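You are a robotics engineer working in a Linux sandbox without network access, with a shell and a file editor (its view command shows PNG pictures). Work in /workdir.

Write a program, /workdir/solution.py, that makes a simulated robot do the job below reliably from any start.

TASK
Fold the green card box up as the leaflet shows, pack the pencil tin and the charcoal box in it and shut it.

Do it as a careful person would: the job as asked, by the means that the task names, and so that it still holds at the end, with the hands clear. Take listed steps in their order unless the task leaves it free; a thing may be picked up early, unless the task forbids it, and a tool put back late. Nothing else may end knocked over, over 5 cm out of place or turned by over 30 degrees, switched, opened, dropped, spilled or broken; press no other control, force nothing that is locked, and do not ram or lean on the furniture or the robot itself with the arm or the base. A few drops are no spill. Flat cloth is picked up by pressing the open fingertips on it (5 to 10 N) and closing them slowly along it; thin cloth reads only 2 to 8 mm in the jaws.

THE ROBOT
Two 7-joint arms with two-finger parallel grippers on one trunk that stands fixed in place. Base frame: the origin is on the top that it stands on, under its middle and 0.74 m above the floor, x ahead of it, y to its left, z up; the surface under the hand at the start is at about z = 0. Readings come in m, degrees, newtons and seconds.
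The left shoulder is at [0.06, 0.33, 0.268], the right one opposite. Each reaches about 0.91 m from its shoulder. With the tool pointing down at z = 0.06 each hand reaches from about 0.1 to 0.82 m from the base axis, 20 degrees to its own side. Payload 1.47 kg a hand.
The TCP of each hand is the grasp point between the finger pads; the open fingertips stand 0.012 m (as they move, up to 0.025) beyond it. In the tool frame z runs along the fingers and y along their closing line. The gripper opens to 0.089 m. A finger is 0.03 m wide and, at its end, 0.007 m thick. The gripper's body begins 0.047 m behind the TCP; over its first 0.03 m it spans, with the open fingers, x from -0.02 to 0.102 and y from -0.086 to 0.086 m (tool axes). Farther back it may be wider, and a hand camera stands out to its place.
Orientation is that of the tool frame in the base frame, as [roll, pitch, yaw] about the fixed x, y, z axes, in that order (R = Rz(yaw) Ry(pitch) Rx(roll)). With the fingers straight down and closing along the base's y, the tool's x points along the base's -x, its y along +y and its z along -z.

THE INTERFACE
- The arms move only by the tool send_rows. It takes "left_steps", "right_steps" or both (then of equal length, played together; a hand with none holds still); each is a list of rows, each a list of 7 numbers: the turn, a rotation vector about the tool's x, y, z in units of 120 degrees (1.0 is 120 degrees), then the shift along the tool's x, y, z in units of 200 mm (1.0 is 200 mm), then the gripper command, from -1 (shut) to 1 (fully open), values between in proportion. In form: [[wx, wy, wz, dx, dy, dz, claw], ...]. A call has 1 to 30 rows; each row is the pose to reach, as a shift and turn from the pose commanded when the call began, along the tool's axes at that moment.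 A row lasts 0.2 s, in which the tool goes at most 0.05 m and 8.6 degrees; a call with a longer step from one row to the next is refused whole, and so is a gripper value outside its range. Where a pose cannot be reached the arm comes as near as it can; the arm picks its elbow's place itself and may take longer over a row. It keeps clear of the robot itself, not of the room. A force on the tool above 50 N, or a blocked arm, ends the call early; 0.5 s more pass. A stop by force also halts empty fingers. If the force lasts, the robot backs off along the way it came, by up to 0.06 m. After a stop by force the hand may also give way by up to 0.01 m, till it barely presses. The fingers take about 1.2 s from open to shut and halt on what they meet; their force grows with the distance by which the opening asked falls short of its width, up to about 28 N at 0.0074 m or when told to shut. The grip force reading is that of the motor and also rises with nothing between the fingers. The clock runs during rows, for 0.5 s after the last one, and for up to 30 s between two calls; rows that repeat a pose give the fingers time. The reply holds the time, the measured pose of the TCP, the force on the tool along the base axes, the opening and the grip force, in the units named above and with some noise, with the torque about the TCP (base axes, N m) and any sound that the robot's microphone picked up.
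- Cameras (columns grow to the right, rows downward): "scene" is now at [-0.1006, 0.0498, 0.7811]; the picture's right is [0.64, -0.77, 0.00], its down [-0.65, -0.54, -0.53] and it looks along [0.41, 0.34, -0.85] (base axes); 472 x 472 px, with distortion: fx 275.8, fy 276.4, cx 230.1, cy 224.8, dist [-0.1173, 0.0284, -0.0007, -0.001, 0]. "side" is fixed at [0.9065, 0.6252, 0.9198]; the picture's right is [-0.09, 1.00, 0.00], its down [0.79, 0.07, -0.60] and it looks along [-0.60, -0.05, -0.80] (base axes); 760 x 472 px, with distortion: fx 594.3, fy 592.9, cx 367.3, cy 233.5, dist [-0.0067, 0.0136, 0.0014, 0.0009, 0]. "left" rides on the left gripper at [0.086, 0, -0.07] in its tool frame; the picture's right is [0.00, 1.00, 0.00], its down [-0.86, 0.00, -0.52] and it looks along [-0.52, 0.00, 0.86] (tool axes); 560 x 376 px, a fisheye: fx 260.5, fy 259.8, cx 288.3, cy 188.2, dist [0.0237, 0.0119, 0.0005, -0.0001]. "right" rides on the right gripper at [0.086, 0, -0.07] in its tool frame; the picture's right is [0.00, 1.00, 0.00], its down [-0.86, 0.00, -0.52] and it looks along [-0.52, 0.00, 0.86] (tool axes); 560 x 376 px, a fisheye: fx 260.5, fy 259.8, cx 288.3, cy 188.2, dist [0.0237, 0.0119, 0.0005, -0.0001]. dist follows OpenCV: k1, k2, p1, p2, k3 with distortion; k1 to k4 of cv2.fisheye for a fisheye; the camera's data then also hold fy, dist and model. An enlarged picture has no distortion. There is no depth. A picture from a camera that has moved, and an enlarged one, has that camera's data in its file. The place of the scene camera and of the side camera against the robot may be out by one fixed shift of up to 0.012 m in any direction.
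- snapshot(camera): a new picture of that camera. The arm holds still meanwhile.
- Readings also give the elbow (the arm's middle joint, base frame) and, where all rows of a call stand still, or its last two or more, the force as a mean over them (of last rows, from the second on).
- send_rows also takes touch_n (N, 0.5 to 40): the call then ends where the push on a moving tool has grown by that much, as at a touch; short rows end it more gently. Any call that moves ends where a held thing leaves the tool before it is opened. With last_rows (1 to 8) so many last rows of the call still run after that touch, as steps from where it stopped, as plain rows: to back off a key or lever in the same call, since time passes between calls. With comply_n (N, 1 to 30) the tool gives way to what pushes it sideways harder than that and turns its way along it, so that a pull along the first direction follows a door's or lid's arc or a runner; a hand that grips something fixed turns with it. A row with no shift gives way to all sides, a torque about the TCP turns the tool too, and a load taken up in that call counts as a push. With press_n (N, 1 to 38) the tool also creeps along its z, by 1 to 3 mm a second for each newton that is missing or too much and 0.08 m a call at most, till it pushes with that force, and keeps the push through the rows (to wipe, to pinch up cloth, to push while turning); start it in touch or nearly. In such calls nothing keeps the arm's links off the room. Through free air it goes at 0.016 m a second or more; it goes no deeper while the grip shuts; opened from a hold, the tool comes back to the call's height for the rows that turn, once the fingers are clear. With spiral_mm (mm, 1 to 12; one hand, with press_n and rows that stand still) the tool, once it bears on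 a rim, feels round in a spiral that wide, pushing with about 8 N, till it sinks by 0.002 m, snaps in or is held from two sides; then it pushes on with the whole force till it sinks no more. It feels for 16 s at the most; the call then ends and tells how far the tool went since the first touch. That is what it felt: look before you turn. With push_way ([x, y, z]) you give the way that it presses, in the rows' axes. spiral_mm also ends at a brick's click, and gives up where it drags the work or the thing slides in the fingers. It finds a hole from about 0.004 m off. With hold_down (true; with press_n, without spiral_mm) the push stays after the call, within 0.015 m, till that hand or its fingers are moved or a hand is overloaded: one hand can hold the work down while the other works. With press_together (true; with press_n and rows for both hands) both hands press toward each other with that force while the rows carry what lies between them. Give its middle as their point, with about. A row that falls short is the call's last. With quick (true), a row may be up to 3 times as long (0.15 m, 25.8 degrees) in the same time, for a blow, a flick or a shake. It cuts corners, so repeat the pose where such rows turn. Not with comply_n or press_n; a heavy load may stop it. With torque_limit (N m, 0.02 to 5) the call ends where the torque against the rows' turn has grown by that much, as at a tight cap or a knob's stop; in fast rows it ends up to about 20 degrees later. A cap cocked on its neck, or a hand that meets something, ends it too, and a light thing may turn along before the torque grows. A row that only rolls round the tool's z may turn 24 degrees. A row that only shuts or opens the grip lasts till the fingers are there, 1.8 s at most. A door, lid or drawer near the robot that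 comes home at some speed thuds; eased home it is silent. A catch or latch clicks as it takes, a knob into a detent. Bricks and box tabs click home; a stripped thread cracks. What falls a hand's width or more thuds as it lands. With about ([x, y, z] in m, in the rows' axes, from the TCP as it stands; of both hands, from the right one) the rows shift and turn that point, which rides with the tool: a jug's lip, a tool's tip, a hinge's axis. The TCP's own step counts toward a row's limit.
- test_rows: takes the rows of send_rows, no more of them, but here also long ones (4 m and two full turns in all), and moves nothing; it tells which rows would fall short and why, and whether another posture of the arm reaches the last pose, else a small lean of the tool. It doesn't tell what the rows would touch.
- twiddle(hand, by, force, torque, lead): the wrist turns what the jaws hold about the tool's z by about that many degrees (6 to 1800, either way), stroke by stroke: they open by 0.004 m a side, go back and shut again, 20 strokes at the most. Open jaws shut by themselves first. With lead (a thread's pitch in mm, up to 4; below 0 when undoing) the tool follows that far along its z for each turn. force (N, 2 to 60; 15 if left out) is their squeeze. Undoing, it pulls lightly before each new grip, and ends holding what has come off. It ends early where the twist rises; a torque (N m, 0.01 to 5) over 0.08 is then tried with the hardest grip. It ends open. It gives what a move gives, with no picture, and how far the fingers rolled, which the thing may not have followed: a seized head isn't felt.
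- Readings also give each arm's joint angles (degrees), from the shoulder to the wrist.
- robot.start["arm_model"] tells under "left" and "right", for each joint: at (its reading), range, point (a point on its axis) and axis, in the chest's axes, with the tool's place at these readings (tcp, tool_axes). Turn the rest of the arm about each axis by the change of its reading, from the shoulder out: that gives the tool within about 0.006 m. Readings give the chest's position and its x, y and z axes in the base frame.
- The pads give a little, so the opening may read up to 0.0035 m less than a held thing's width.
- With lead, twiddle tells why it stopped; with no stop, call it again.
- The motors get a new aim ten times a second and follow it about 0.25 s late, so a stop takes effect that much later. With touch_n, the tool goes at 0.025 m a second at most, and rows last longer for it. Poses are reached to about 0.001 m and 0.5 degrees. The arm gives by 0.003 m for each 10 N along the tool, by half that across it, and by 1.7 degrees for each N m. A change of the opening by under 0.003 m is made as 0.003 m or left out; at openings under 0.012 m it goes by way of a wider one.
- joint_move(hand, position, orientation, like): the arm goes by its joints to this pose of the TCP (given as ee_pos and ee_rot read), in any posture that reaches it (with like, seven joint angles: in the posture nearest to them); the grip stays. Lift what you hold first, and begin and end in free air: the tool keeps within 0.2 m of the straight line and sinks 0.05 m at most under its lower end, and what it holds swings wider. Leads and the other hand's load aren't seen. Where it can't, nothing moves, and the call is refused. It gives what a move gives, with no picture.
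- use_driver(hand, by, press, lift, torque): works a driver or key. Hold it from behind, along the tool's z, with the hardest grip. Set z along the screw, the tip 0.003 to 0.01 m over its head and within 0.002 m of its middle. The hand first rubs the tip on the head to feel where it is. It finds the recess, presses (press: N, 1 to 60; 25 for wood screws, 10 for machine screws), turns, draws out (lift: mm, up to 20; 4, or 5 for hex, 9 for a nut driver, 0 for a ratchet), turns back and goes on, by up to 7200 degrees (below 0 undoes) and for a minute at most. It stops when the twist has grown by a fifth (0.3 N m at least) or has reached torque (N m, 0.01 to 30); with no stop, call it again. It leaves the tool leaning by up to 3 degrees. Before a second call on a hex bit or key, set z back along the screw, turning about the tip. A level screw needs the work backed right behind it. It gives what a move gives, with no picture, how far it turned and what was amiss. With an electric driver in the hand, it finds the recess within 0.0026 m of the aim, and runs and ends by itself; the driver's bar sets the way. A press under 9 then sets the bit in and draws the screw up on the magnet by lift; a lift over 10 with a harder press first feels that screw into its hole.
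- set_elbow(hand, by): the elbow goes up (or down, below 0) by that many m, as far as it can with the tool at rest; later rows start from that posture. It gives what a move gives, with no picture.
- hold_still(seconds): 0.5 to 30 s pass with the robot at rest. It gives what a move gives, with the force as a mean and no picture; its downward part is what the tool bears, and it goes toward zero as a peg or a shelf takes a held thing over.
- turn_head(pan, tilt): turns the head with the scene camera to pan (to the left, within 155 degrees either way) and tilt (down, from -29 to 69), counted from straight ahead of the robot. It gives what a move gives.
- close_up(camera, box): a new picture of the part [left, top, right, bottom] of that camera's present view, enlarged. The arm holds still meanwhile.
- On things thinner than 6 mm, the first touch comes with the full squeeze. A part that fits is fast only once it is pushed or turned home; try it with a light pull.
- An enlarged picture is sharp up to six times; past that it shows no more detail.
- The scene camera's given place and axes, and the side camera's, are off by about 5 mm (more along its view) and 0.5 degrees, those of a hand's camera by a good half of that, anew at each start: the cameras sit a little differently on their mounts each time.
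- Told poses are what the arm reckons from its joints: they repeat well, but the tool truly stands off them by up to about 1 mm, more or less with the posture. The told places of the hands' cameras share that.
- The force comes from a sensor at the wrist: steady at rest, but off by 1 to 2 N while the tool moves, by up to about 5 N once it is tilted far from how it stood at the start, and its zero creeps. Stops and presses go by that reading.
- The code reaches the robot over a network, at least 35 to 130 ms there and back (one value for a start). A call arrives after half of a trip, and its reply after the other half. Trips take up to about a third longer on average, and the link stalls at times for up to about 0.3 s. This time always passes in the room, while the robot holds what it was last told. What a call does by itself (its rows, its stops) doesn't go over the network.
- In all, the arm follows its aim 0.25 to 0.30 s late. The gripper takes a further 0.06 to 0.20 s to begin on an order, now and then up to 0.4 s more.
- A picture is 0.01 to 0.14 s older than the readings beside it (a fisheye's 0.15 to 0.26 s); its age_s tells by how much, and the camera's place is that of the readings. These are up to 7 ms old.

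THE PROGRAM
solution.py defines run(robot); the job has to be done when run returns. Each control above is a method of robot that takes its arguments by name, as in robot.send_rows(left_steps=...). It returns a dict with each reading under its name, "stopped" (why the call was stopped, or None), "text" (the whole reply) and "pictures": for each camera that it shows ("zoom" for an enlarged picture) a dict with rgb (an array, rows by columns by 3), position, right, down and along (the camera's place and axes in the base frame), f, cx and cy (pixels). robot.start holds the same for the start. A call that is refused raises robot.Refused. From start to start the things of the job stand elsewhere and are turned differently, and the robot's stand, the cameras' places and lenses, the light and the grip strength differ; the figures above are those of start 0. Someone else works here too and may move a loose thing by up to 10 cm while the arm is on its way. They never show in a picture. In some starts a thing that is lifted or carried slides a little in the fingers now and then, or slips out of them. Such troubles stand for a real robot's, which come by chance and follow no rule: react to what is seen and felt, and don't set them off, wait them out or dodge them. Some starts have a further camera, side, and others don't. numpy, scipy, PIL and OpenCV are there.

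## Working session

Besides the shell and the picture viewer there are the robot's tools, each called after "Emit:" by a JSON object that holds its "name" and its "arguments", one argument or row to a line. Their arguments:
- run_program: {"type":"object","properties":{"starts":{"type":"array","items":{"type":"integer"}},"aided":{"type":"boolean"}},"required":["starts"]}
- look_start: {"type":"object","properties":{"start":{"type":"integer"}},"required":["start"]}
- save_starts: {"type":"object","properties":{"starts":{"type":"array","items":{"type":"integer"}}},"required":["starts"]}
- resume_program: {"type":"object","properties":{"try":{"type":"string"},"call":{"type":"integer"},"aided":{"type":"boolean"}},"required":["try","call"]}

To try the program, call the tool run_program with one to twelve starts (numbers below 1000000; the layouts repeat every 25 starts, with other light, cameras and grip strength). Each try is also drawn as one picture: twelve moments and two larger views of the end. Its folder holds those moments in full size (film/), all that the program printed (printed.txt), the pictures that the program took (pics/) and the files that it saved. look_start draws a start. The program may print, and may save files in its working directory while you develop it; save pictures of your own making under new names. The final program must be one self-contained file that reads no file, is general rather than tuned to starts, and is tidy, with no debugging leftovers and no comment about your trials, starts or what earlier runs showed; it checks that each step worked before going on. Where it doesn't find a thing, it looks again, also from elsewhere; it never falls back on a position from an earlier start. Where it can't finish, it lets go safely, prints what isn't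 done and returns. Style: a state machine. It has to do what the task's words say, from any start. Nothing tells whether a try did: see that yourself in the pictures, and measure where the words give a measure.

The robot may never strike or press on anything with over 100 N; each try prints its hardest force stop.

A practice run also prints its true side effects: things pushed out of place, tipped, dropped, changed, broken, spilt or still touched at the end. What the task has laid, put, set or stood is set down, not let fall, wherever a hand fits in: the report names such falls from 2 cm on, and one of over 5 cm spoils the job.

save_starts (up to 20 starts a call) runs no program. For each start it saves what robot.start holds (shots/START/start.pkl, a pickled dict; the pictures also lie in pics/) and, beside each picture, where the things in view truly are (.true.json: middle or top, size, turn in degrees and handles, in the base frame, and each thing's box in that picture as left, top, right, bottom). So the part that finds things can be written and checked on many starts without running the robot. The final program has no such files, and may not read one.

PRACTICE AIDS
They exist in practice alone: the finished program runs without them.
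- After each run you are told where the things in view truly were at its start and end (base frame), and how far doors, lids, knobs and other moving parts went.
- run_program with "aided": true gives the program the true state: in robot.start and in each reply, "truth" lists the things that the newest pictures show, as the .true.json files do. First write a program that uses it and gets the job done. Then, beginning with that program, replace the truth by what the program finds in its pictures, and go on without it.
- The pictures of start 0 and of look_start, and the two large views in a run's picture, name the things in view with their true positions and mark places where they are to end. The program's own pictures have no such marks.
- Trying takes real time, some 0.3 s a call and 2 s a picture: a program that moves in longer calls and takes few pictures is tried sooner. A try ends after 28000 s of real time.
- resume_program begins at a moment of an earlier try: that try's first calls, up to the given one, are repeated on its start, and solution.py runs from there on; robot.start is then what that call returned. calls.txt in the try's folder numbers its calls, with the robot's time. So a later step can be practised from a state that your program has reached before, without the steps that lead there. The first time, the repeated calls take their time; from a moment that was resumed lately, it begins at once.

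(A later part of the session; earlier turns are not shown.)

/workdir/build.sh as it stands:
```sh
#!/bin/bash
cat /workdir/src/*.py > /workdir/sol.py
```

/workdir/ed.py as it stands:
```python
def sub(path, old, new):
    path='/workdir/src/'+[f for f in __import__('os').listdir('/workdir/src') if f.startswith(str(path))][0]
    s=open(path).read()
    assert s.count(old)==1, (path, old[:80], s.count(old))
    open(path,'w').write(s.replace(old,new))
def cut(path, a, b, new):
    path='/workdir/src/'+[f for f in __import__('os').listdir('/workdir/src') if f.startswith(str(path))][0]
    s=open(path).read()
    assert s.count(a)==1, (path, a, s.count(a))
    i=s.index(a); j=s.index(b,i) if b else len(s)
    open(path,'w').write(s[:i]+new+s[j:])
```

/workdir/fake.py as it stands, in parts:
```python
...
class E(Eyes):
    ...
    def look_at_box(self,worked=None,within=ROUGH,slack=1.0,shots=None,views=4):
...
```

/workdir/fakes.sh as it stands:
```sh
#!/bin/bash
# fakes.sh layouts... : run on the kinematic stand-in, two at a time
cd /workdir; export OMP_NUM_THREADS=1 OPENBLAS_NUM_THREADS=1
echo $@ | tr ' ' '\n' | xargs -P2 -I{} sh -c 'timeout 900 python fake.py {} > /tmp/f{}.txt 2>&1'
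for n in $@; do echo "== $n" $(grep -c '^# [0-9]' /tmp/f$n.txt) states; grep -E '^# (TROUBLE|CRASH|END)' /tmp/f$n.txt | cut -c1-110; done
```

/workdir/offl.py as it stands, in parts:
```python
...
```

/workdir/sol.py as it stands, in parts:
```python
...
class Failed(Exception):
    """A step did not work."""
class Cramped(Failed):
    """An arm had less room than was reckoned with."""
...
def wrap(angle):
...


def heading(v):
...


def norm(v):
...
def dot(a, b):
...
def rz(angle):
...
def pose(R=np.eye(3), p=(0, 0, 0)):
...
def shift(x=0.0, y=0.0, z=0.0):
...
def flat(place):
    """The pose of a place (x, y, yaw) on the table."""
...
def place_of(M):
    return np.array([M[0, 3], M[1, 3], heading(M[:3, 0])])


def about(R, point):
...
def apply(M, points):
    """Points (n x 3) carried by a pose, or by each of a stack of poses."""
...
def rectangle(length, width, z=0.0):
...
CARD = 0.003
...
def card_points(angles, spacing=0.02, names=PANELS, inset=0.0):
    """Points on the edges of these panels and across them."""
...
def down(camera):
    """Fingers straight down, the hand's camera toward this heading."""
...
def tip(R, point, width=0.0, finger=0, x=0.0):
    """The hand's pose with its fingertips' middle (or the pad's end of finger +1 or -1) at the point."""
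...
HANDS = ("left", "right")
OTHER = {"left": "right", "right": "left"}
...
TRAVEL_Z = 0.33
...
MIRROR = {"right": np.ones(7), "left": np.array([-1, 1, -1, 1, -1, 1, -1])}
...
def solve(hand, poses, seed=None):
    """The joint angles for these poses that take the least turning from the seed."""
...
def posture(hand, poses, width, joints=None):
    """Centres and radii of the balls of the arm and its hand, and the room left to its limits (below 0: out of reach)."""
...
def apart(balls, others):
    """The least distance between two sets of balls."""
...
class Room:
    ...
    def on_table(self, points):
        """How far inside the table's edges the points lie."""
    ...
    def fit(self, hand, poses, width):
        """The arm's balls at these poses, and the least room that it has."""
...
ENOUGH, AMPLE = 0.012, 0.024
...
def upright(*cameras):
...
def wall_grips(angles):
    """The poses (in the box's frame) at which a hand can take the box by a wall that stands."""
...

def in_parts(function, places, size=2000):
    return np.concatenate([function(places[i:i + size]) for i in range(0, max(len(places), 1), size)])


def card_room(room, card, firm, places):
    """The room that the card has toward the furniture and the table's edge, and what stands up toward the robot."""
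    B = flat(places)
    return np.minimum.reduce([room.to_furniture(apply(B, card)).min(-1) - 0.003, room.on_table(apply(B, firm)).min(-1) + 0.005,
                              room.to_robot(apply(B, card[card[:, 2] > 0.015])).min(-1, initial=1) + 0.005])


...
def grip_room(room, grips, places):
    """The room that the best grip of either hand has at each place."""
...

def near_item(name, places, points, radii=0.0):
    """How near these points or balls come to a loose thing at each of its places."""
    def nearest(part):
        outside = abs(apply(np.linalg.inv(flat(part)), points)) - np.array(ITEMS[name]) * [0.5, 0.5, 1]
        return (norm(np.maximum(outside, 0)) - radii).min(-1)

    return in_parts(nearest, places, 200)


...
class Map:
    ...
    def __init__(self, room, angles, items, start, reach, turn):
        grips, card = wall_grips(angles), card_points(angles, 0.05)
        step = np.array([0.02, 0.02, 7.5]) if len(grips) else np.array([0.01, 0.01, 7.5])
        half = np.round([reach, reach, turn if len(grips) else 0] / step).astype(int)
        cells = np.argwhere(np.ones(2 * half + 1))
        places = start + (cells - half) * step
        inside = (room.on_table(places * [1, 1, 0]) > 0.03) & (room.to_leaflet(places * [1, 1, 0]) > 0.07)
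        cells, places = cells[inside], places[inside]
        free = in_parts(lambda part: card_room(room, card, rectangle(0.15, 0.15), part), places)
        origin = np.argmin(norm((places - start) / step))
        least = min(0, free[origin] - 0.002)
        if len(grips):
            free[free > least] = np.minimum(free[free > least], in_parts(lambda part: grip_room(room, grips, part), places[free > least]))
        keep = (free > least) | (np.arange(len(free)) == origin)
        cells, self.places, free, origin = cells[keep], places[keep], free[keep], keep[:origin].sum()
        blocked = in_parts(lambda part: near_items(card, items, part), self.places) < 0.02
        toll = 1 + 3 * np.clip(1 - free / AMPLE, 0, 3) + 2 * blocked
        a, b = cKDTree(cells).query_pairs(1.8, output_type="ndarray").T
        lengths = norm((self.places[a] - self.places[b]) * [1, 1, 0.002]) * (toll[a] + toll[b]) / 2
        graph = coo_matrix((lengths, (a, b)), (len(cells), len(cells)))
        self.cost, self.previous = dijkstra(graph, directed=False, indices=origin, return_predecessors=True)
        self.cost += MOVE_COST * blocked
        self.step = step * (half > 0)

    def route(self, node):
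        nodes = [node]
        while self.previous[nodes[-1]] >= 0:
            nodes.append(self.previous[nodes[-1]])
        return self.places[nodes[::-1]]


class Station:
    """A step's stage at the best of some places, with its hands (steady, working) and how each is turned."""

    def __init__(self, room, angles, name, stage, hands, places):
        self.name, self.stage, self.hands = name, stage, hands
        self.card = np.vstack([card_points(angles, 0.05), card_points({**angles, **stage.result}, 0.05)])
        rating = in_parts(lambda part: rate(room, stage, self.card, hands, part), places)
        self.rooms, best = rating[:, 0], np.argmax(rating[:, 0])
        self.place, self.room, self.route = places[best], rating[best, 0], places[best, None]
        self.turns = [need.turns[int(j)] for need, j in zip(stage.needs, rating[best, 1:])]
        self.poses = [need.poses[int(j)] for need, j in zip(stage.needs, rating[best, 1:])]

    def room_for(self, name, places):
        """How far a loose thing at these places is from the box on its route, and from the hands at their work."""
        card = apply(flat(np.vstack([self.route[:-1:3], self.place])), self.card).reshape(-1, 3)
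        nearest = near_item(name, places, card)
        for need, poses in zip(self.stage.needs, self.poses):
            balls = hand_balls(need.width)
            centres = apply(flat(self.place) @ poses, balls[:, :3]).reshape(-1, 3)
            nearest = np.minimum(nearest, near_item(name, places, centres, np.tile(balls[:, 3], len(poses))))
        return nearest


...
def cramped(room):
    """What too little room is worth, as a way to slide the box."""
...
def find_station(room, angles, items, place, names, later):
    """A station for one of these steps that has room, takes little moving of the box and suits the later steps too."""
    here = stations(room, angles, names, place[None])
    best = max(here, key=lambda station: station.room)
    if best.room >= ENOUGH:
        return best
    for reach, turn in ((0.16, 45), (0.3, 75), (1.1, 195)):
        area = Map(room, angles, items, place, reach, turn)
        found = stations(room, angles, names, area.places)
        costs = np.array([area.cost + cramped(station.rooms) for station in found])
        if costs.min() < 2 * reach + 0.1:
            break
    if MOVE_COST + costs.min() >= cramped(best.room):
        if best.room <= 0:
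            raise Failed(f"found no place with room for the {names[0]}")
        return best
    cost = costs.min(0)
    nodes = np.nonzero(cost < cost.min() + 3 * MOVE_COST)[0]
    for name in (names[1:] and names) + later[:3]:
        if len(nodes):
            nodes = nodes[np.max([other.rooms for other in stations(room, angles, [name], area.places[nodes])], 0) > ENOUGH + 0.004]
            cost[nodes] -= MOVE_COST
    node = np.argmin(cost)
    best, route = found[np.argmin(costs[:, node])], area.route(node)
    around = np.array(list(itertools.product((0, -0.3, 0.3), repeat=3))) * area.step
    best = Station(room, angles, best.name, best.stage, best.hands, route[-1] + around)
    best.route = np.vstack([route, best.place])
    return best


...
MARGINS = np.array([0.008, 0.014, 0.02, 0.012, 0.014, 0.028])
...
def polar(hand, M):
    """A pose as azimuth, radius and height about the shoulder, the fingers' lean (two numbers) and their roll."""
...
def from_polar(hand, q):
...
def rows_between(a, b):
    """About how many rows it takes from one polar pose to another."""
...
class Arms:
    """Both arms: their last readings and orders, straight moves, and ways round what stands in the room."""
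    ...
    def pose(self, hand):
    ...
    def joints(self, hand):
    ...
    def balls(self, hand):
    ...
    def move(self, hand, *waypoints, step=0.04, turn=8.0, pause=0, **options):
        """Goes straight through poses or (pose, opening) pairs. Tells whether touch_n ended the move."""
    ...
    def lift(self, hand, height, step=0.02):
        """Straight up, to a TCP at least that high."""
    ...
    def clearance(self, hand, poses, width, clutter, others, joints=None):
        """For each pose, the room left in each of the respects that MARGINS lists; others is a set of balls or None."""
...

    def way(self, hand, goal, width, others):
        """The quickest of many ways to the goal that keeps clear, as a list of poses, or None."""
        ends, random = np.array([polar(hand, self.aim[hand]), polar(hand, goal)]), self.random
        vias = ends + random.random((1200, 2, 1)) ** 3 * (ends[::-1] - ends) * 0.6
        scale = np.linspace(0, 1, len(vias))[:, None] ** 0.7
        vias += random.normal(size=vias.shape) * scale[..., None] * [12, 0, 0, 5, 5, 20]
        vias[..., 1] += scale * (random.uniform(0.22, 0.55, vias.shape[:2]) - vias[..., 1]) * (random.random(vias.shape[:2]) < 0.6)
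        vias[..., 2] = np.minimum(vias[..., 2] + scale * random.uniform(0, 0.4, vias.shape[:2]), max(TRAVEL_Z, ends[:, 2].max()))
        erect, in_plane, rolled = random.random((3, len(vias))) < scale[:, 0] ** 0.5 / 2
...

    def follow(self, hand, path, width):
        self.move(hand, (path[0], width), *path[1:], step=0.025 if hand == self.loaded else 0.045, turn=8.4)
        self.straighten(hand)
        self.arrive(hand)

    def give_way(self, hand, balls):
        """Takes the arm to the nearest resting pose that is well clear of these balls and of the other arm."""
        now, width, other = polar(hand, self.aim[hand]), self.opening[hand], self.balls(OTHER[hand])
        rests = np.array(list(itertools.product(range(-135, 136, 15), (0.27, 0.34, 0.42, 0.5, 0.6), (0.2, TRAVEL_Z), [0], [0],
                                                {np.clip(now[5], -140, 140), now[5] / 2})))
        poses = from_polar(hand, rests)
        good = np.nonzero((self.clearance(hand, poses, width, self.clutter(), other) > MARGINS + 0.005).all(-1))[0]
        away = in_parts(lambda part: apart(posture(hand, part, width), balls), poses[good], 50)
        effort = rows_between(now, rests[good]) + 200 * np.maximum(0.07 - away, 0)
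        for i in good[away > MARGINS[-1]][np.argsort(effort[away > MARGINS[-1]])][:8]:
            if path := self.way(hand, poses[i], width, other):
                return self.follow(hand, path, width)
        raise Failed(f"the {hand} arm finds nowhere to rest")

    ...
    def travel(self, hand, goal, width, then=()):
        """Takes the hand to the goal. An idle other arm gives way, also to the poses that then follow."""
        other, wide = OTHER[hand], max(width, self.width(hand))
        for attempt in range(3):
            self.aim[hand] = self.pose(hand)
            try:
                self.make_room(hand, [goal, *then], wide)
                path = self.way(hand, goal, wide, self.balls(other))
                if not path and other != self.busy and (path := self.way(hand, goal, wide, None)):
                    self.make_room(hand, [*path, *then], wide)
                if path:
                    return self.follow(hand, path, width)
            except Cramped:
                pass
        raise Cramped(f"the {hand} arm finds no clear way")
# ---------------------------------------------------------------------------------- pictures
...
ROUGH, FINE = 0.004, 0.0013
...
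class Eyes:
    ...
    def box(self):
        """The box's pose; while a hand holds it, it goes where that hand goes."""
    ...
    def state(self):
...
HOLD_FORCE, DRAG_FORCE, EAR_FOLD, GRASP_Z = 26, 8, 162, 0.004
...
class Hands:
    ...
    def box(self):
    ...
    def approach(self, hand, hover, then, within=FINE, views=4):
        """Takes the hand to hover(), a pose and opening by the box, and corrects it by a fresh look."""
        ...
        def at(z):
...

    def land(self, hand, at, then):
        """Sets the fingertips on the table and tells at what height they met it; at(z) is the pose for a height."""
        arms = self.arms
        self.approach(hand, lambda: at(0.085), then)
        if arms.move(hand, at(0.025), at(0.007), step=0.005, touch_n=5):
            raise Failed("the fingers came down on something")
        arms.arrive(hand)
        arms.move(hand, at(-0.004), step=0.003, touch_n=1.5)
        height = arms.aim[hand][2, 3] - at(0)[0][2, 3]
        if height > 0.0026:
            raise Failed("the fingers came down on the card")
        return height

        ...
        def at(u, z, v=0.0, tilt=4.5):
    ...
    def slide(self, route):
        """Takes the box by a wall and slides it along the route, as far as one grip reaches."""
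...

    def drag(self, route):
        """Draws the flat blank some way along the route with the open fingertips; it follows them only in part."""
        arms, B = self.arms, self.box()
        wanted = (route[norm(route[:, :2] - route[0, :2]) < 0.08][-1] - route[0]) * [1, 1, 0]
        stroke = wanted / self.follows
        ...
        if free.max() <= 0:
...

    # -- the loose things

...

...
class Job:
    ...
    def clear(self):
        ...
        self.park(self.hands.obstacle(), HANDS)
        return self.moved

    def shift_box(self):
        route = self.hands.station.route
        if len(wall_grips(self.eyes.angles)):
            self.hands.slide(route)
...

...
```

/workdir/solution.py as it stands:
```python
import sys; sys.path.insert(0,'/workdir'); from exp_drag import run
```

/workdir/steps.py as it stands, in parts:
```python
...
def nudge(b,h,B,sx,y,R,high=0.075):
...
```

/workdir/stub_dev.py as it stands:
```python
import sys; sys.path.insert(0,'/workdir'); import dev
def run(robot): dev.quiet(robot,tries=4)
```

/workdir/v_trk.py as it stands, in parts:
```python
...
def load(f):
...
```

```bash
cd /workdir; cp stub_dev.py solution.py
cat p_test.py; for n in 13 6 8 9 11 12; do echo == $n; grep -E '^# (TROUBLE|CRASH|END)' /tmp/f$n.txt | cut -c1-110; done
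```

```text
from offl import *
G=[['right side','left side'],['right back ear','left back ear'],['right front ear','left front ear'],['front wall'],['right wing','left wing'],['flap'],['back wall'],['pencil tin'],['charcoal box'],['lid']]
for s in [int(a) for a in sys.argv[1:]] or ALL:
    room,th=world(s); t0=time.time(); p=pl(th['green card box']); ang={n:0 for n in PANELS}
    items={n:pl(th[n]) for n in ITEMS}; f=(lambda p:f"({p[0]*100:.0f},{p[1]*100:.0f},{p[2]:.0f})") if s in(1,4,5) else st
    line=f'{s} {f(p)}'; n=0
    try:
      for k,grp in enumerate(G):
        names=list(grp); items.pop(names[0],0)
        while names:
            S=find_station(room,ang,items,p,names,sum(G[k+1:],[])); names.remove(S.name)
            if len(S.route)>1: line+=' >'+f(S.place); n+=1
            line+=' '+''.join(w[0] for w in S.name.split()).upper()+S.hands[1][0]+"'"*STAGES[S.name].index(S.stage)+(f'{S.room*1000:.0f}' if S.room<0.02 else '')
            for m in list(items):
                if near_items(S.card,{m:items[m]},S.route).min()<0.015: line+='!'+m[0]; items.pop(m)
            p=S.place; ang.update(S.stage.result)
    except Failed as e: line+=' FAILED '+str(e)
    print(line,f'n={n} {time.time()-t0:.0f}s',flush=True)
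== 13
# TROUBLE at 15 in crease: the left arm finds nowhere to rest
# TROUBLE at 374 in pack: the right arm finds no clear way
# TROUBLE at 401 in pack: the right arm finds nowhere to rest
# TROUBLE at 404 in pack: the right arm finds nowhere to rest
# TROUBLE at 407 in pack: the right arm finds nowhere to rest
# END missing ['charcoal box', 'lid'] t=648 calls=409 wall=271 cpu=253
== 6
# END missing [] t=710 calls=460 wall=52 cpu=51
== 8
# TROUBLE at 39 in choose: the left arm finds nowhere to rest
== 9
== 11
== 12grep: /tmp/f11.txt: No such file or directory
grep: /tmp/f12.txt: No such file or directory
```

```bash
cd /workdir; export OMP_NUM_THREADS=1 OPENBLAS_NUM_THREADS=1; ls /tmp/fk/13 | tr '\n' ' '; cat > d_way.py <<'E'
import sys,io,contextlib; from fk import *
_gw=Arms.give_way; _way=Arms.way; OUT=sys.stdout
def P(*a): print(*a,file=OUT)
def pq(h,M): q=polar(h,M); return np.round(q*[1,100,100,1,1,1]).astype(int)
def way(self,hand,goal,width,others):
    t=time.time(); r=_way(self,hand,goal,width,others)
    c=self.clearance(hand,np.array([self.aim[hand],goal]),width,self.clutter(),others,np.array([self.joints(hand),solve(hand,goal)]))
    P(' way',hand,pq(hand,self.aim[hand]),'->',pq(hand,goal),'ok' if r else 'NONE','alone' if others is None else '',*([] if r else [np.round(c*1000).astype(int).clip(-99,99).tolist()]),f'{time.time()-t:.1f}s'); return r
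def gw(self,hand,balls):
    P('give_way',hand,'other at',pq(OTHER[hand],self.aim[OTHER[hand]]),len(balls[0])); return _gw(self,hand,balls)
Arms.way=way; Arms.give_way=gw
job=load(sys.argv[1]); state=job.choose
with contextlib.redirect_stdout(io.StringIO()):
    for k in range(int(sys.argv[2]) if len(sys.argv)>2 else 2):
        P('#',state.__name__,job.hands.station and job.hands.station.name)
        try: state=state()
        except Failed as f: P('FAILED',f); break
E
python d_way.py /tmp/fk/13/job_012.pkl; python d_way.py /tmp/fk/13/job_364.pkl;  python d_way.py /tmp/fk/13/job_398.pkl
```

```text
job_002.pkl job_012.pkl job_018.pkl job_042.pkl job_046.pkl job_064.pkl job_075.pkl job_099.pkl job_102.pkl job_127.pkl job_141.pkl job_148.pkl job_171.pkl job_184.pkl job_209.pkl job_212.pkl job_224.pkl job_247.pkl job_265.pkl job_271.pkl job_284.pkl job_307.pkl job_311.pkl job_322.pkl job_343.pkl job_364.pkl job_383.pkl job_398.pkl job_404.pkl job_407.pkl # choose left side
# crease left side
give_way left other at [ 40  52  33   0   0 140] 62
 way left [ 30  27  12   0   0 -30] -> [-15  34  20   0   0 -15] ok  0.3s
 way right [ 40  52  33   0   0 140] -> [ 75  76  12  -7 -47  -8] NONE  [[42, 99, 26, 99, 99, 99], [96, 37, 99, 97, 93, 42]] 5.8s
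 way right [ 40  52  33   0   0 140] -> [ 75  76  12  -7 -47  -8] ok alone 1.4s
give_way left other at [ 40  52  33   0   0 140] 744
 way left [-15  34  20   0   0 -15] -> [-135   27   20    0    0  -15] NONE  [[90, 99, 30, 99, 99, 99], [50, 64, 99, 99, 99, 99]] 3.0s
 way left [-15  34  20   0   0 -15] -> [-135   27   20    0    0   -8] NONE  [[90, 99, 30, 99, 99, 99], [50, 64, 99, 99, 99, 99]] 2.9s
 way left [-15  34  20   0   0 -15] -> [-135   27   33    0    0  -15] NONE  [[90, 99, 30, 99, 99, 99], [50, 50, 99, 99, 99, 99]] 2.7s
 way left [-15  34  20   0   0 -15] -> [-135   27   33    0    0   -8] NONE  [[90, 99, 30, 99, 99, 99], [50, 52, 99, 99, 99, 99]] 2.9s
 way left [-15  34  20   0   0 -15] -> [-135   34   20    0    0  -15] NONE  [[90, 99, 30, 99, 99, 99], [50, 46, 99, 99, 99, 99]] 1.8s
 way left [-15  34  20   0   0 -15] -> [-135   34   20    0    0   -8] NONE  [[90, 99, 30, 99, 99, 99], [50, 46, 99, 99, 99, 99]] 1.6s
 way left [-15  34  20   0   0 -15] -> [-135   34   33    0    0  -15] NONE  [[90, 99, 30, 99, 99, 99], [50, 40, 99, 99, 99, 99]] 2.2s
 way left [-15  34  20   0   0 -15] -> [-135   34   33    0    0   -8] NONE  [[90, 99, 30, 99, 99, 99], [50, 40, 99, 99, 99, 99]] 2.4s
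FAILED the left arm finds nowhere to rest
# choose pencil tin
# pack charcoal box
give_way left other at [60 60 20  0  0 95] 62
 way left [ 29  40  12   0   0 118] -> [60 42 20  0  0 59] ok  0.3s
 way right [60 60 20  0  0 95] -> [93 47 12  0  0 26] ok  0.9s
 way right [93 47  7  0  0 26] -> [75 27  7  0  0 14] NONE  [[96, 19, 91, 35, 99, 41], [43, 18, 29, 35, 99, 99]] 3.1s
 way right [93 47  7  0  0 26] -> [75 27  7  0  0 14] NONE alone [[96, 19, 91, 35, 99, 99], [43, 18, 29, 35, 99, 99]] 5.5s
 way right [93 47  7  0  0 26] -> [75 27  7  0  0 14] NONE  [[96, 19, 91, 35, 99, 41], [43, 18, 29, 35, 99, 99]] 3.2s
 way right [93 47  7  0  0 26] -> [75 27  7  0  0 14] NONE alone [[96, 19, 91, 35, 99, 99], [43, 18, 29, 35, 99, 99]] 5.7s
 way right [93 47  7  0  0 26] -> [75 27  7  0  0 14] NONE  [[96, 19, 91, 35, 99, 41], [43, 18, 29, 35, 99, 99]] 3.8s
 way right [93 47  7  0  0 26] -> [75 27  7  0  0 14] NONE alone [[96, 19, 91, 35, 99, 99], [43, 18, 29, 35, 99, 99]] 5.6s
FAILED the right arm finds no clear way
# choose charcoal box
# pack charcoal box
give_way right other at [90 50 20  0  0 59] 62
 way right [73 24  9 -4 14 16] -> [30 27 20  0  0 16] NONE  [[53, 18, 24, 69, 49, 99], [62, 99, 40, 99, 99, 99]] 6.3s
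 way right [73 24  9 -4 14 16] -> [30 27 33  0  0 16] NONE  [[53, 18, 24, 69, 49, 99], [94, 99, 40, 99, 99, 99]] 9.0s
 way right [73 24  9 -4 14 16] -> [30 27 33  0  0  8] NONE  [[53, 18, 24, 69, 49, 99], [94, 99, 41, 99, 99, 99]] 7.9s
 way right [73 24  9 -4 14 16] -> [30 27 20  0  0  8] NONE  [[53, 18, 24, 69, 49, 99], [62, 99, 41, 99, 99, 99]] 6.0s
 way right [73 24  9 -4 14 16] -> [45 42 33  0  0  8] ok  5.3s
 way left [90 50 20  0  0 59] -> [-81  43  12   0   0 -10] NONE  [[94, 99, 99, 99, 99, 99], [94, 37, 54, 95, 75, 87]] 4.0s
 way left [90 50 20  0  0 59] -> [-81  43  12   0   0 -10] ok alone 2.1s
give_way right other at [90 50 20  0  0 59] 1488
 way right [45 42 33  0  0  8] -> [135  34  20   0   0   8] NONE  [[85, 99, 21, 99, 99, 99], [44, 40, 39, 99, 99, 99]] 1.4s
 way right [45 42 33  0  0  8] -> [135  34  20   0   0   4] NONE  [[85, 99, 21, 99, 99, 99], [44, 40, 39, 99, 99, 99]] 1.3s
 way right [45 42 33  0  0  8] -> [135  42  20   0   0   8] NONE  [[85, 99, 21, 99, 99, 99], [44, 28, 99, 99, 99, 99]] 1.4s
 way right [45 42 33  0  0  8] -> [135  42  20   0   0   4] NONE  [[85, 99, 21, 99, 99, 99], [44, 28, 99, 99, 99, 99]] 1.8s
 way right [45 42 33  0  0  8] -> [135  50  33   0   0   4] NONE  [[85, 99, 21, 99, 99, 99], [44, 22, 99, 99, 99, 99]] 1.4s
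 way right [45 42 33  0  0  8] -> [135  50  33   0   0   8] NONE  [[85, 99, 21, 99, 99, 99], [44, 22, 99, 99, 99, 99]] 1.8s
 way right [45 42 33  0  0  8] -> [135  50  20   0   0   4] NONE  [[85, 99, 21, 99, 99, 99], [44, 38, 99, 99, 99, 99]] 1.7s
 way right [45 42 33  0  0  8] -> [135  50  20   0   0   8] NONE  [[85, 99, 21, 99, 99, 99], [44, 38, 99, 99, 99, 99]] 2.0s
FAILED the right arm finds nowhere to rest
```

```bash
cd /workdir; ls runs/070_start0/film | head -20; python -c "
from PIL import Image
import glob
for f in sorted(glob.glob('runs/070_start0/film/*'))[-3:]+['runs/070_start0/film.png']: print(f,Image.open(f).size)"; cat mont.py; ls shots/13/ shots/13/pics
```

```text
00_0s.png
01_40s.png
02_74s.png
03_122s.png
04_175s.png
05_249s.png
06_315s.png
07_442s.png
08_617s.png
09_766s.png
10_901s.png
11_1014s.png
runs/070_start0/film/09_766s.png (640, 400)
runs/070_start0/film/10_901s.png (640, 400)
runs/070_start0/film/11_1014s.png (640, 400)
runs/070_start0/film.png (1280, 1000)
import sys
from PIL import Image, ImageDraw
def mont(files,out,cols,w=None,labels=None):
    ims=[Image.open(f).convert('RGB') if isinstance(f,str) else f for f in files]
    if w: ims=[im.resize((w,int(im.height*w/im.width)),Image.LANCZOS) for im in ims]
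    W=max(i.width for i in ims);H=max(i.height for i in ims)
    rows=(len(ims)+cols-1)//cols
    M=Image.new('RGB',(W*cols,H*rows))
    d=ImageDraw.Draw(M)
    for k,im in enumerate(ims):
        M.paste(im,((k%cols)*W,(k//cols)*H))
        l=labels[k] if labels else (files[k][-28:] if isinstance(files[k],str) else '')
        d.text(((k%cols)*W+3,(k//cols)*H+3),l,fill=(255,255,0))
    M.save(out)
if __name__=='__main__':
    mont(sys.argv[4:],sys.argv[1],int(sys.argv[2]),int(sys.argv[3]) or None)
shots/13/:
pics
start.pkl

shots/13/pics:
000_left.json
000_left.png
000_left.true.json
000_right.json
000_right.png
000_right.true.json
000_scene.json
000_scene.png
000_scene.true.json
000_side.json
000_side.png
000_side.true.json
```

```bash
cd /workdir; python mont.py /tmp/a.png 3 480 runs/070_start0/film/00_0s.png runs/070_start2/film/00_0s.png runs/070_start10/film/00_0s.png shots/1/pics/000_side.png shots/5/pics/000_side.png shots/13/pics/000_side.png
```

```text
(no output)
```

View /tmp/a.png

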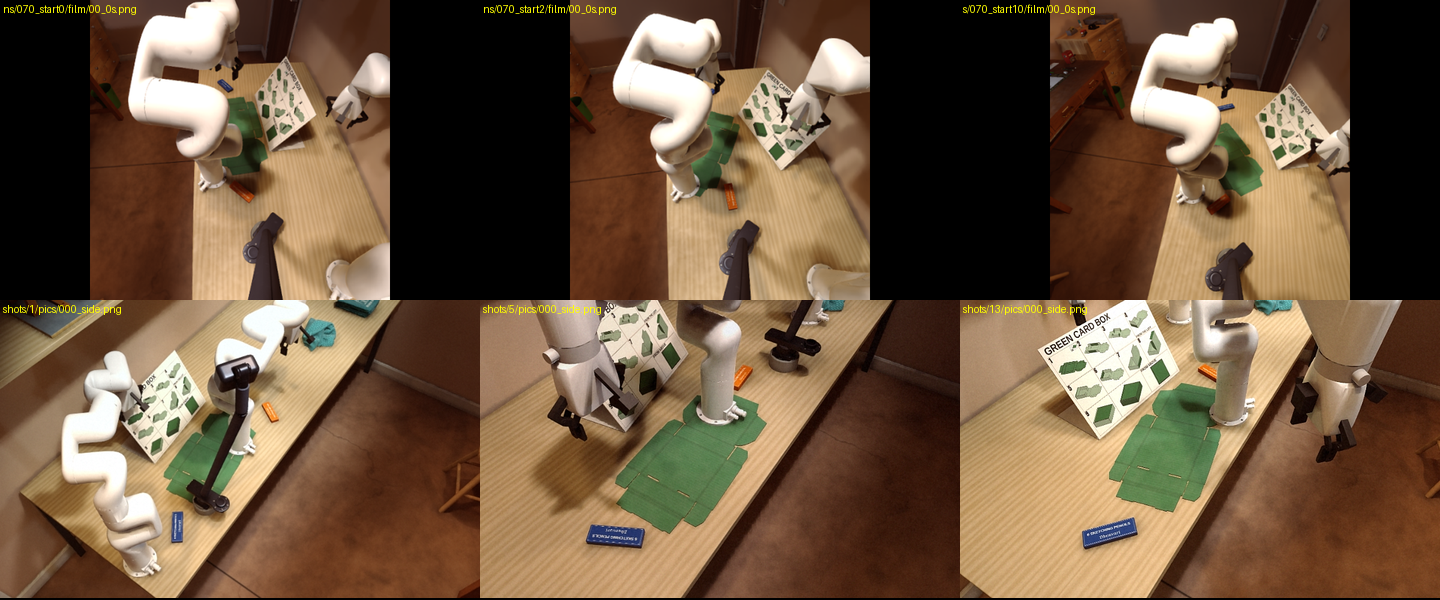

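```bash
cd /workdir; export OMP_NUM_THREADS=1 OPENBLAS_NUM_THREADS=1; cp -r src src_ctx7; for n in 8 9 11 12 14 15 16 17 18; do [ -f /tmp/f$n.txt ] && echo == $n && grep -E '^# (TROUBLE|CRASH|END)' /tmp/f$n.txt | cut -c1-110; done; pkill -f fakes.sh; pkill xargs; pkill -f fake.py; cp -r /tmp/fk /tmp/fk_old; python - <<'E'
from ed import *
cut(40,'''    def way(self, hand, goal, width, others):''','''    def follow(self''','''    def scatter(self, ends, count):
        """Random polar poses near two ends and between them."""
        random, scale = self.random, np.linspace(0.05, 1, count) ** 0.7
        nearer = random.integers(0, 2, count)
        poses = ends[nearer] + random.random((count, 1)) ** 2 * (ends[1 - nearer] - ends[nearer]) * 0.6
        poses += random.normal(size=poses.shape) * scale[:, None] * [14, 0, 0, 5, 5, 25]
        poses[:, 1] += scale * (random.uniform(0.2, 0.6, count) - poses[:, 1]) * (random.random(count) < 0.6)
        poses[:, 2] = np.minimum(poses[:, 2] + scale * random.uniform(0, 0.35, count), max(TRAVEL_Z, ends[:, 2].max()))
        erect, in_plane, rolled = random.random((3, count)) < scale ** 0.5 / 2
        poses[erect, 3:5] *= 0.3
        poses[in_plane, 3], poses[in_plane, 4] = 0, ends[nearer[in_plane], 4]
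        poses[rolled, 5] = ends[np.argmax(abs(ends[:, 4])), 5]
        return poses

    def way(self, hand, goal, width, others):
        """A short way to the goal that keeps clear, as a list of poses, or None. It is sought in a net of random poses."""
        ends, clutter = np.array([self.aim[hand], goal]), self.clutter()
        at_ends = self.clearance(hand, ends, width, clutter, others, np.array([self.joints(hand), solve(hand, goal)]))
        nodes = np.array([polar(hand, M) for M in ends])

        def keeps_clear(poses, joints=None, grace=0.0):
            away = norm(poses[:, None, :3, 3] - ends[:, :3, 3])
            needed = np.minimum(MARGINS, (at_ends - 0.003 + 0.12 * away[..., None]).min(1))
            return (self.clearance(hand, poses, width, clutter, others, joints) >= needed - grace).all(-1)

        def leg(a, b, joints):
            """The poses from node a to node b and the joint angles at its end, if the arm gets there in good posture."""
            poses = from_polar(hand, np.linspace(nodes[a], nodes[b], 2 * int(rows_between(nodes[a], nodes[b]) + 1) + 1))
            if not keeps_clear(poses[1::3], grace=0.03).all():
                return None
            joints = np.array(list(itertools.accumulate(poses[1:], lambda seed, M: solve(hand, M, seed), initial=joints)))
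            if abs(joints[-1] - solve(hand, poses[-1]))[3:].max() < 35 and keeps_clear(poses, joints).all():
                return list(poses[2::2]), joints[-1]
            return None

        def free(polars):
            return in_parts(lambda part: keeps_clear(from_polar(hand, part), grace=0.002), polars, 300)

        if direct := leg(0, 1, self.joints(hand)):
            return direct[0]
        for count in (500, 2500):
            more = self.scatter(nodes[:2], count)
            nodes = np.vstack([nodes, more[free(more)]])
            effort = rows_between(nodes[:, None], nodes) * (1 + (hand == self.loaded) * 10 * (nodes[:, 2:3] + nodes[:, 2]))
            near = effort <= np.sort(effort)[:, :12].max(1)
            near[:2] = effort[:2] <= np.sort(effort[:2])[:, :50].max(1, keepdims=True)
            a, b = np.nonzero(np.triu(near | near.T, 1))
            net = np.zeros_like(effort)
            net[a, b] = effort[a, b] * free((nodes[a] + nodes[b]) / 2)
            for _ in range(25):
                onward = dijkstra(net, directed=False, indices=1, return_predecessors=True)[1]
                path, joints, node = [], self.joints(hand), 0
                while onward[node] >= 0:
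                    ahead = itertools.takewhile(lambda n: n >= 0, itertools.accumulate(itertools.count(), lambda n, _: onward[n], initial=node))
                    step = next(((n, found) for n in list(ahead)[:0:-1] if (found := leg(node, n, joints))), None)
                    if not step:
                        net[node, onward[node]] = net[onward[node], node] = 0
                        break
                    node, (poses, joints) = step
                    path += poses
                if node == 1:
                    return path
                if onward[0] < 0:
                    break
        return None

''')
cut(40,'''    def give_way(self''','''        raise Cramped(f"the {hand} arm finds no clear way")''','''    def give_way(self, hand, balls, shunned=None):
        """Takes the arm to a near resting pose that is clear of these balls and the other arm, and far from the shunned ones."""
        now, width, other = polar(hand, self.aim[hand]), self.opening[hand], self.balls(OTHER[hand])
        rests = np.array(list(itertools.product(MIRROR[hand][0] * np.arange(-135, 76, 10), (0.25, 0.32, 0.4, 0.5, 0.6),
                                                (0.2, TRAVEL_Z), [0], [0], {np.clip(now[5], -140, 140), now[5] / 2})))
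        poses = from_polar(hand, rests)
        good = np.nonzero((self.clearance(hand, poses, width, self.clutter(), other) > MARGINS + 0.003).all(-1))[0]
        away, far = (in_parts(lambda part: apart(posture(hand, part, width), them), poses[good], 50) for them in (balls, shunned or balls))
        effort = rows_between(now, rests[good]) + 200 * np.maximum(0.07 - np.minimum(away, far), 0) + self.random.uniform(0, 3, len(good))
        for i in good[away > MARGINS[-1]][np.argsort(effort[away > MARGINS[-1]])][:20:4]:
            if path := self.way(hand, poses[i], width, other):
                return self.follow(hand, path, width)
        raise Cramped(f"the {hand} arm finds nowhere to rest")

    def make_room(self, hand, poses, width, passing=()):
        """An idle other arm gives way to the hand at these poses, and as far as it can to those that the hand is passing."""
        other, swept = OTHER[hand], []
        for part in (poses, [*poses, *passing]):
            centres, radii, _ = posture(hand, np.array(part), width)
            swept.append((centres.reshape(-1, 3), np.tile(radii, len(centres))))
        if other != self.busy and apart(swept[1], self.balls(other)) < MARGINS[-1]:
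            self.give_way(other, *swept)

    def travel(self, hand, goal, width, then=()):
        """Takes the hand to the goal. An idle other arm gives way, also to the poses that then follow."""
        wide, passing = max(width, self.width(hand)), []
        for _ in range(3):
            self.aim[hand] = self.pose(hand)
            try:
                self.make_room(hand, [goal, *then], wide, passing)
                if path := self.way(hand, goal, wide, self.balls(OTHER[hand])):
                    return self.follow(hand, path, width)
                passing = self.way(hand, goal, wide, None) or []
            except Cramped:
                pass
''')
E
./build.sh; python d_way.py /tmp/fk_old/13/job_012.pkl 2>&1 | tail -22; python d_way.py /tmp/fk_old/13/job_364.pkl 2>&1 | tail;  python d_way.py /tmp/fk_old/13/job_398.pkl 2>&1 | tail -12
```

```text
== 8
# TROUBLE at 39 in choose: the left arm finds nowhere to rest
# TROUBLE at 369 in pack: the left arm finds no clear way
# TROUBLE at 372 in pack: the right arm finds nowhere to rest
# TROUBLE at 375 in pack: the right arm finds nowhere to rest
# TROUBLE at 378 in pack: the right arm finds nowhere to rest
# END missing ['charcoal box', 'lid'] t=571 calls=380 wall=530 cpu=465
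== 9
# END missing [] t=706 calls=448 wall=90 cpu=88
== 11
# END missing [] t=650 calls=414 wall=89 cpu=58
== 12
# END missing [] t=718 calls=455 wall=64 cpu=55
== 14
== 15
# choose left side
# crease left side
Traceback (most recent call last):
  File "/workdir/d_way.py", line 16, in <module>
    try: state=state()
               ~~~~~^^
  File "/workdir/sol.py", line 1947, in crease
    hands.hold(station)
    ~~~~~~~~~~^^^^^^^^^
  File "/workdir/sol.py", line 1488, in hold
    self.approach(hand, lambda: (at(0.09), 0), [at(0.004)], ROUGH)
    ~~~~~~~~~~~~~^^^^^^^^^^^^^^^^^^^^^^^^^^^^^^^^^^^^^^^^^^^^^^^^^
  File "/workdir/sol.py", line 1465, in approach
    arms.travel(hand, *hover(), then)
    ~~~~~~~~~~~^^^^^^^^^^^^^^^^^^^^^^
  File "/workdir/sol.py", line 879, in travel
    self.make_room(hand, [goal, *then], wide, passing)
    ~~~~~~~~~~~~~~^^^^^^^^^^^^^^^^^^^^^^^^^^^^^^^^^^^^
  File "/workdir/sol.py", line 871, in make_room
    self.give_way(other, *swept)
    ~~~~~~~~~~~~~^^^^^^^^^^^^^^^
TypeError: gw() takes 3 positional arguments but 4 were given
  File "/workdir/sol.py", line 1793, in pick
    arms.travel(hand, shift(z=0.09) @ flat(planned) @ grasp, 0.08, [flat(planned) @ grasp])
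    ~~~~~~~~~~~^^^^^^^^^^^^^^^^^^^^^^^^^^^^^^^^^^^^^^^^^^^^^^^^^^^^^^^^^^^^^^^^^^^^^^^^^^^^
  File "/workdir/sol.py", line 879, in travel
    self.make_room(hand, [goal, *then], wide, passing)
    ~~~~~~~~~~~~~~^^^^^^^^^^^^^^^^^^^^^^^^^^^^^^^^^^^^
  File "/workdir/sol.py", line 871, in make_room
    self.give_way(other, *swept)
    ~~~~~~~~~~~~~^^^^^^^^^^^^^^^
TypeError: gw() takes 3 positional arguments but 4 were given
    hands.pick(name, hand, grasps)
    ~~~~~~~~~~^^^^^^^^^^^^^^^^^^^^
  File "/workdir/sol.py", line 1793, in pick
    arms.travel(hand, shift(z=0.09) @ flat(planned) @ grasp, 0.08, [flat(planned) @ grasp])
    ~~~~~~~~~~~^^^^^^^^^^^^^^^^^^^^^^^^^^^^^^^^^^^^^^^^^^^^^^^^^^^^^^^^^^^^^^^^^^^^^^^^^^^^
  File "/workdir/sol.py", line 879, in travel
    self.make_room(hand, [goal, *then], wide, passing)
    ~~~~~~~~~~~~~~^^^^^^^^^^^^^^^^^^^^^^^^^^^^^^^^^^^^
  File "/workdir/sol.py", line 871, in make_room
    self.give_way(other, *swept)
    ~~~~~~~~~~~~~^^^^^^^^^^^^^^^
TypeError: gw() takes 3 positional arguments but 4 were given
```

```bash
cd /workdir; export OMP_NUM_THREADS=1 OPENBLAS_NUM_THREADS=1; sed -i 's/def gw(self,hand,balls):/def gw(self,hand,balls,*a):/; s/return _gw(self,hand,balls)/return _gw(self,hand,balls,*a)/' d_way.py; python - <<'E'
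from ed import *
cut(40,'''                    ahead = itertools.takewhile''','''                    if not step:''','''                    step = next(((n, found) for n in chain(onward, node)[:0:-1] if (found := leg(node, n, joints))), None)
''')
cut(30,'''    def route(self, node):''','''class Station:''','''    def route(self, node):
        return self.places[chain(self.previous, node)[::-1]]


''')
sub(30,'''def card_room(''','''def chain(successors, node):
    """A node and those that follow it in a tree of shortest ways."""
    return [node] + (chain(successors, successors[node]) if successors[node] >= 0 else [])


def card_room(''')
E
./build.sh; (python d_way.py /tmp/fk_old/13/job_012.pkl 2>&1 | tail -22; python d_way.py /tmp/fk_old/13/job_364.pkl 2>&1 | tail;  python d_way.py /tmp/fk_old/13/job_398.pkl 2>&1 | tail -12) > /tmp/o1 & ls /tmp/fk_old/8 | tr '\n' ' '; wait; cat /tmp/o1
```

```text
job_002.pkl job_013.pkl job_039.pkl job_046.pkl job_062.pkl job_073.pkl job_099.pkl job_102.pkl job_123.pkl job_137.pkl job_144.pkl job_166.pkl job_179.pkl job_204.pkl job_207.pkl job_219.pkl job_244.pkl job_261.pkl job_267.pkl job_281.pkl job_305.pkl job_308.pkl job_333.pkl job_351.pkl job_368.pkl job_372.pkl job_375.pkl job_378.pkl # choose left side
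# crease left side
give_way left other at [ 40  52  33   0   0 140] 62
 way left [ 30  27  12   0   0 -30] -> [ -5  32  20   0   0 -15] ok  0.0s
 way right [ 40  52  33   0   0 140] -> [ 75  76  12  -7 -47  -8] ok  0.2s
 way left [ -5  32  20   0   0 -15] -> [ 8 33 11  3  3 49] ok  0.6s
# choose pencil tin
# pack charcoal box
give_way left other at [60 60 20  0  0 95] 62
 way left [ 29  40  12   0   0 118] -> [ 55  40  20   0   0 118] ok  0.0s
 way right [60 60 20  0  0 95] -> [93 47 12  0  0 26] ok  0.2s
 way right [93 47  7  0  0 26] -> [75 27  7  0  0 14] ok  0.2s
# choose charcoal box
# pack charcoal box
give_way right other at [90 50 20  0  0 59] 62
 way right [73 24  9 -4 14 16] -> [35 32 20  0  0  8] NONE  [[53, 18, 24, 69, 49, 99], [78, 99, 31, 99, 99, 99]] 4.0s
 way right [73 24  9 -4 14 16] -> [35 40 20  0  0 16] NONE  [[53, 18, 24, 69, 49, 99], [94, 99, 36, 99, 99, 99]] 3.8s
 way right [73 24  9 -4 14 16] -> [55 50 33  0  0  8] ok  0.3s
 way left [90 50 20  0  0 59] -> [-81  43  12   0   0 -10] NONE  [[94, 99, 99, 99, 99, 99], [94, 37, 54, 95, 75, 87]] 1.6s
 way left [90 50 20  0  0 59] -> [-81  43  12   0   0 -10] ok alone 0.5s
give_way right other at [90 50 20  0  0 59] 62
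 way right [55 50 33  0  0  8] -> [35 50 20  0  0  8] ok  0.3s
 way left [90 50 20  0  0 59] -> [-81  43  12   0   0 -10] ok  0.5s
 way left [-81  43   7   0   0 -10] -> [ 24  35  10   0   0 123] ok  0.6s
```

```bash
cd /workdir; export OMP_NUM_THREADS=1 OPENBLAS_NUM_THREADS=1; python - <<'E'
from ed import *
sub(10,'''    return np.array([M[0, 3], M[1, 3], heading(M[:3, 0])])''','''    return np.stack([M[..., 0, 3], M[..., 1, 3], heading(M[..., :3, 0])], -1)''')
sub(30,'''def in_parts(''','''def edge_pushes():
    """Where a push turns the flat blank: a frame on its edge with x inward, the point that it turns about, and which way."""
    middle, gyration, pushes = np.array([0, 0.06, 0]), 0.145, []
    edges = ((123, 245, 180), (123, 195, 180), (71, 305, 197), (134, -100, 180), (136, -50, 180), (82, -168, 180), (110, -137, 90))
    for (x, y, way), s in itertools.product(edges, (1, -1)):
        edge = flat((s * x / 1000, y / 1000, 90 + s * (way - 90)))
        lever = np.cross(edge[:3, 3] - middle, edge[:3, 0])[2]
        pushes.append((edge, middle + gyration ** 2 / lever * edge[:3, 1], np.sign(lever)))
    return pushes


# Where the open fingertips can press on the flat blank, the most central first.
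DRAG_SPOTS = np.array([(x, y, CARD) for y in (0, 0.05, -0.05, 0.1, -0.1, 0.15, 0.2, -0.145, 0.245, 0.285)
                       for x in (0, 0.035, -0.035, 0.09, -0.09) if abs(x) < 0.04 or abs(y) < 0.11])


def in_parts(''')
sub(30,'''def near_item(''','''def drag_room(room, places):
    """The room that the best spot for drawing the flat blank has at each place."""
    cells = np.round(apply(flat(places), DRAG_SPOTS) / 0.02)
    cells, index = np.unique(cells[..., 0] + 1j * cells[..., 1], return_inverse=True)
    spots = 0.02 * np.c_[cells.real, cells.imag, 0 * cells.real]
    free = grip_room(room, [tip(R, (0, 0, CARD)) for R in upright(0, 90, 180, -90)], spots)
    return np.minimum(free, room.on_table(spots) - 0.04)[index].reshape(len(places), -1).max(-1) - 0.01


def near_item(''')
cut(30,'''        step = np.array([0.02, 0.02, 7.5]) if len(grips)''','''        cells = np.argwhere''','''        step = np.array([0.02, 0.02, 7.5] if turn else [0.01, 0.01, 7.5])
        half = np.round([reach, reach, turn] / step).astype(int)
''')
cut(30,'''        if len(grips):
            free[free > least]''','''        keep = (free > least)''','''        rows = np.nonzero(free > least)[0]
        handled = in_parts(lambda part: grip_room(room, grips, part), places[rows]) if len(grips) else drag_room(room, places[rows])
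        free[rows] = np.minimum(free[rows], handled)
''')
sub(30,'''* [1, 1, 0.002]) *''','''* [1, 1, 0.002 if len(grips) else 0.004]) *''')
sub(30,'''    for reach, turn in ((0.16, 45), (0.3, 75), (1.1, 195)):''','''    ranges = ((0.16, 45), (0.3, 75), (1.1, 195)) if len(wall_grips(angles)) else ((0.16, 0), (0.3, 0), (1.1, 90))
    for reach, turn in ranges:''')
cut(60,'''    def drag(self, route):''','''    # -- the loose things''','''    def nudge(self, goal):
        """Turns the flat blank as the goal lies by pushing its edge, if a hand can, and tells whether one did."""
        arms, room, options = self.arms, self.arms.room, []
        turn, card = wrap(goal[2] - self.eyes.place[2]), card_points(self.eyes.angles, 0.05)
        for (edge, pivot, sign), part in itertools.product(edge_pushes(), (1, 0.5)):
            motion = about(rz(np.linspace(0, part * turn, 5)), pivot)
            places = place_of(self.box() @ motion)
            left = card_room(room, card, rectangle(0.15, 0.15), places)
            for hand, camera in itertools.product(HANDS, range(0, 360, 90) if sign * turn > 0 else []):
                stroke = motion @ edge @ tip(down(camera), (-0.007 if camera % 180 else -0.015, 0, 0))
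                poses = self.box() @ np.array([pose(p=-0.012 * edge[:3, 0]) @ stroke[0], *stroke])
                free = min(room.fit(hand, poses, 0)[2].min(), room.on_table(poses[:, :3, 3]).min() - 0.01, left[2:].min() - 0.005, AMPLE)
                options.append((cramped(free) + norm(places[-1, :2] - goal[:2]) + 0.1 * (part < 1), hand, np.linalg.inv(self.box()) @ poses, motion[-1]))
        cost, hand, stroke, motion = min(options, key=lambda option: option[0])
        if np.isinf(cost):
            return False
        table = self.land(hand, lambda z: (self.box() @ shift(z=z) @ stroke[0], 0), self.box() @ stroke, ROUGH)
        arms.move(hand, *self.box() @ shift(z=table + 0.0003) @ stroke, step=0.005, pause=1)
        arms.lift(hand, 0.12)
        self.eyes.place = place_of(self.box() @ motion)
        self.eyes.look_at_box(slack=4)
        return True

    def drag(self, goal):
        """Draws the flat blank toward the goal with the open fingertips; it follows them only in part."""
        arms, origin = self.arms, self.eyes.place
        for part in (1, 0.6, 0.3):
            wanted = part * (goal - origin) * [1, 1, 0]
            stroke = wanted / self.follows
            spots = apply(self.box(), DRAG_SPOTS) - np.clip(stroke - wanted, -0.04, 0.04) / 2 * (abs(DRAG_SPOTS[:, 1:2]) < 0.11)
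            spots = spots[np.minimum(arms.room.on_table(spots), arms.room.on_table(spots + stroke)) > 0.04]
            strokes = np.array([[tip(down(camera), spot + s * stroke, 0.06) for s in (0, 0.5, 1)]
                                for spot in spots for camera in range(0, 360, 30)])
            free = np.array([arms.room.fit(hand, strokes, 0.06)[2].min(-1) for hand in HANDS]).T
            if free.max() > ENOUGH * (part - 0.3):
                break
        else:
            raise Failed("no hand can draw the blank along its way")
        best, which = np.unravel_index(np.argmax(np.minimum(free, AMPLE)), free.shape)
        hand, start = HANDS[which], strokes[best, 0]
        self.approach(hand, lambda: (shift(z=0.08) @ start, 0.06), strokes[best], ROUGH)
        arms.move(hand, shift(z=0.03) @ start, step=0.02)
        arms.move(hand, shift(z=-0.004) @ start, step=0.004, touch_n=2)
        if arms.aim[hand][2, 3] > start[2, 3] + 0.006:
            raise Failed("the fingers came down on something")
        arms.move(hand, pause=8, press_n=DRAG_FORCE)
        arms.move(hand, pose(p=stroke) @ arms.aim[hand], step=0.005, pause=1, press_n=DRAG_FORCE)
        arms.lift(hand, 0.12)
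        self.eyes.place = origin + wanted
        self.eyes.look_at_box(slack=3)
        if norm(stroke) > 0.03:
            self.follows = np.clip(dot(self.eyes.place - origin, stroke) / dot(stroke, stroke), 0.5, 0.9)

''')
sub(60,'''    def land(self, hand, at, then):''','''    def land(self, hand, at, then, within=FINE):''')
sub(60,'''        self.approach(hand, lambda: at(0.085), then)
        if arms.move(hand, at(0.025)''','''        self.approach(hand, lambda: at(0.085), then, within)
        if arms.move(hand, at(0.025)''')
cut(70,'''        route = self.hands.station.route
        if len(wall_grips''','''        return self.moved

    def moved''','''        hands, route = self.hands, self.hands.station.route
        if len(wall_grips(self.eyes.angles)):
            hands.slide(route)
            self.eyes.look_at_box()
        else:
            goal = route[np.argmin(np.r_[(norm(route[:, :2] - route[0, :2]) < 0.08) & (abs(route[:, 2] - route[0, 2]) < 20), False]) - 1]
            if abs(goal[2] - route[0, 2]) < 5 or not hands.nudge(goal):
                hands.drag(goal)
''')
E
./build.sh; timeout 570 python p_test.py 1 4 > /tmp/o1 & timeout 570 python p_test.py 5 > /tmp/o2; wait; cat /tmp/o1 /tmp/o2
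```

```text
1 (12,-15,-173) >(18,14,-256) LSl'!p >(35,13,-243) RSl RBEr'16 >(39,21,-233) LBEr'14 RFEl19 LFEl19 >(32,22,-223) FWl >(42,18,-261) LWl' >(50,16,-258) RWl' Fl >(34,14,-274) BWl PTl CBl >(30,14,-274) Ll n=8 28s
4 (1,-16,-167) >(22,-47,-135) RSr'8!c >(26,-46,50) LSr >(25,-48,28) RBEr8 >(13,-48,118) LBEr'8 >(24,-46,20) RFEr15 LFEr15 >(24,-40,28) FWr7 >(22,-30,188) LWr'7 >(22,-32,193) RWr'4 >(5,-50,270) Fr16 >(23,-39,133) BWr9 >(27,-45,148) PTr CBr >(19,-43,148) Lr8 n=12 84s
5 (2,56,-177) >(36,-8,-167) LSr'!c RSr'15 RBEl LBEl RFEl18 LFEl12 FWl15 LWr' RWr'18 >(34,-2,-160) Fr BWr16 PTl CBl Lr n=2 28s
```

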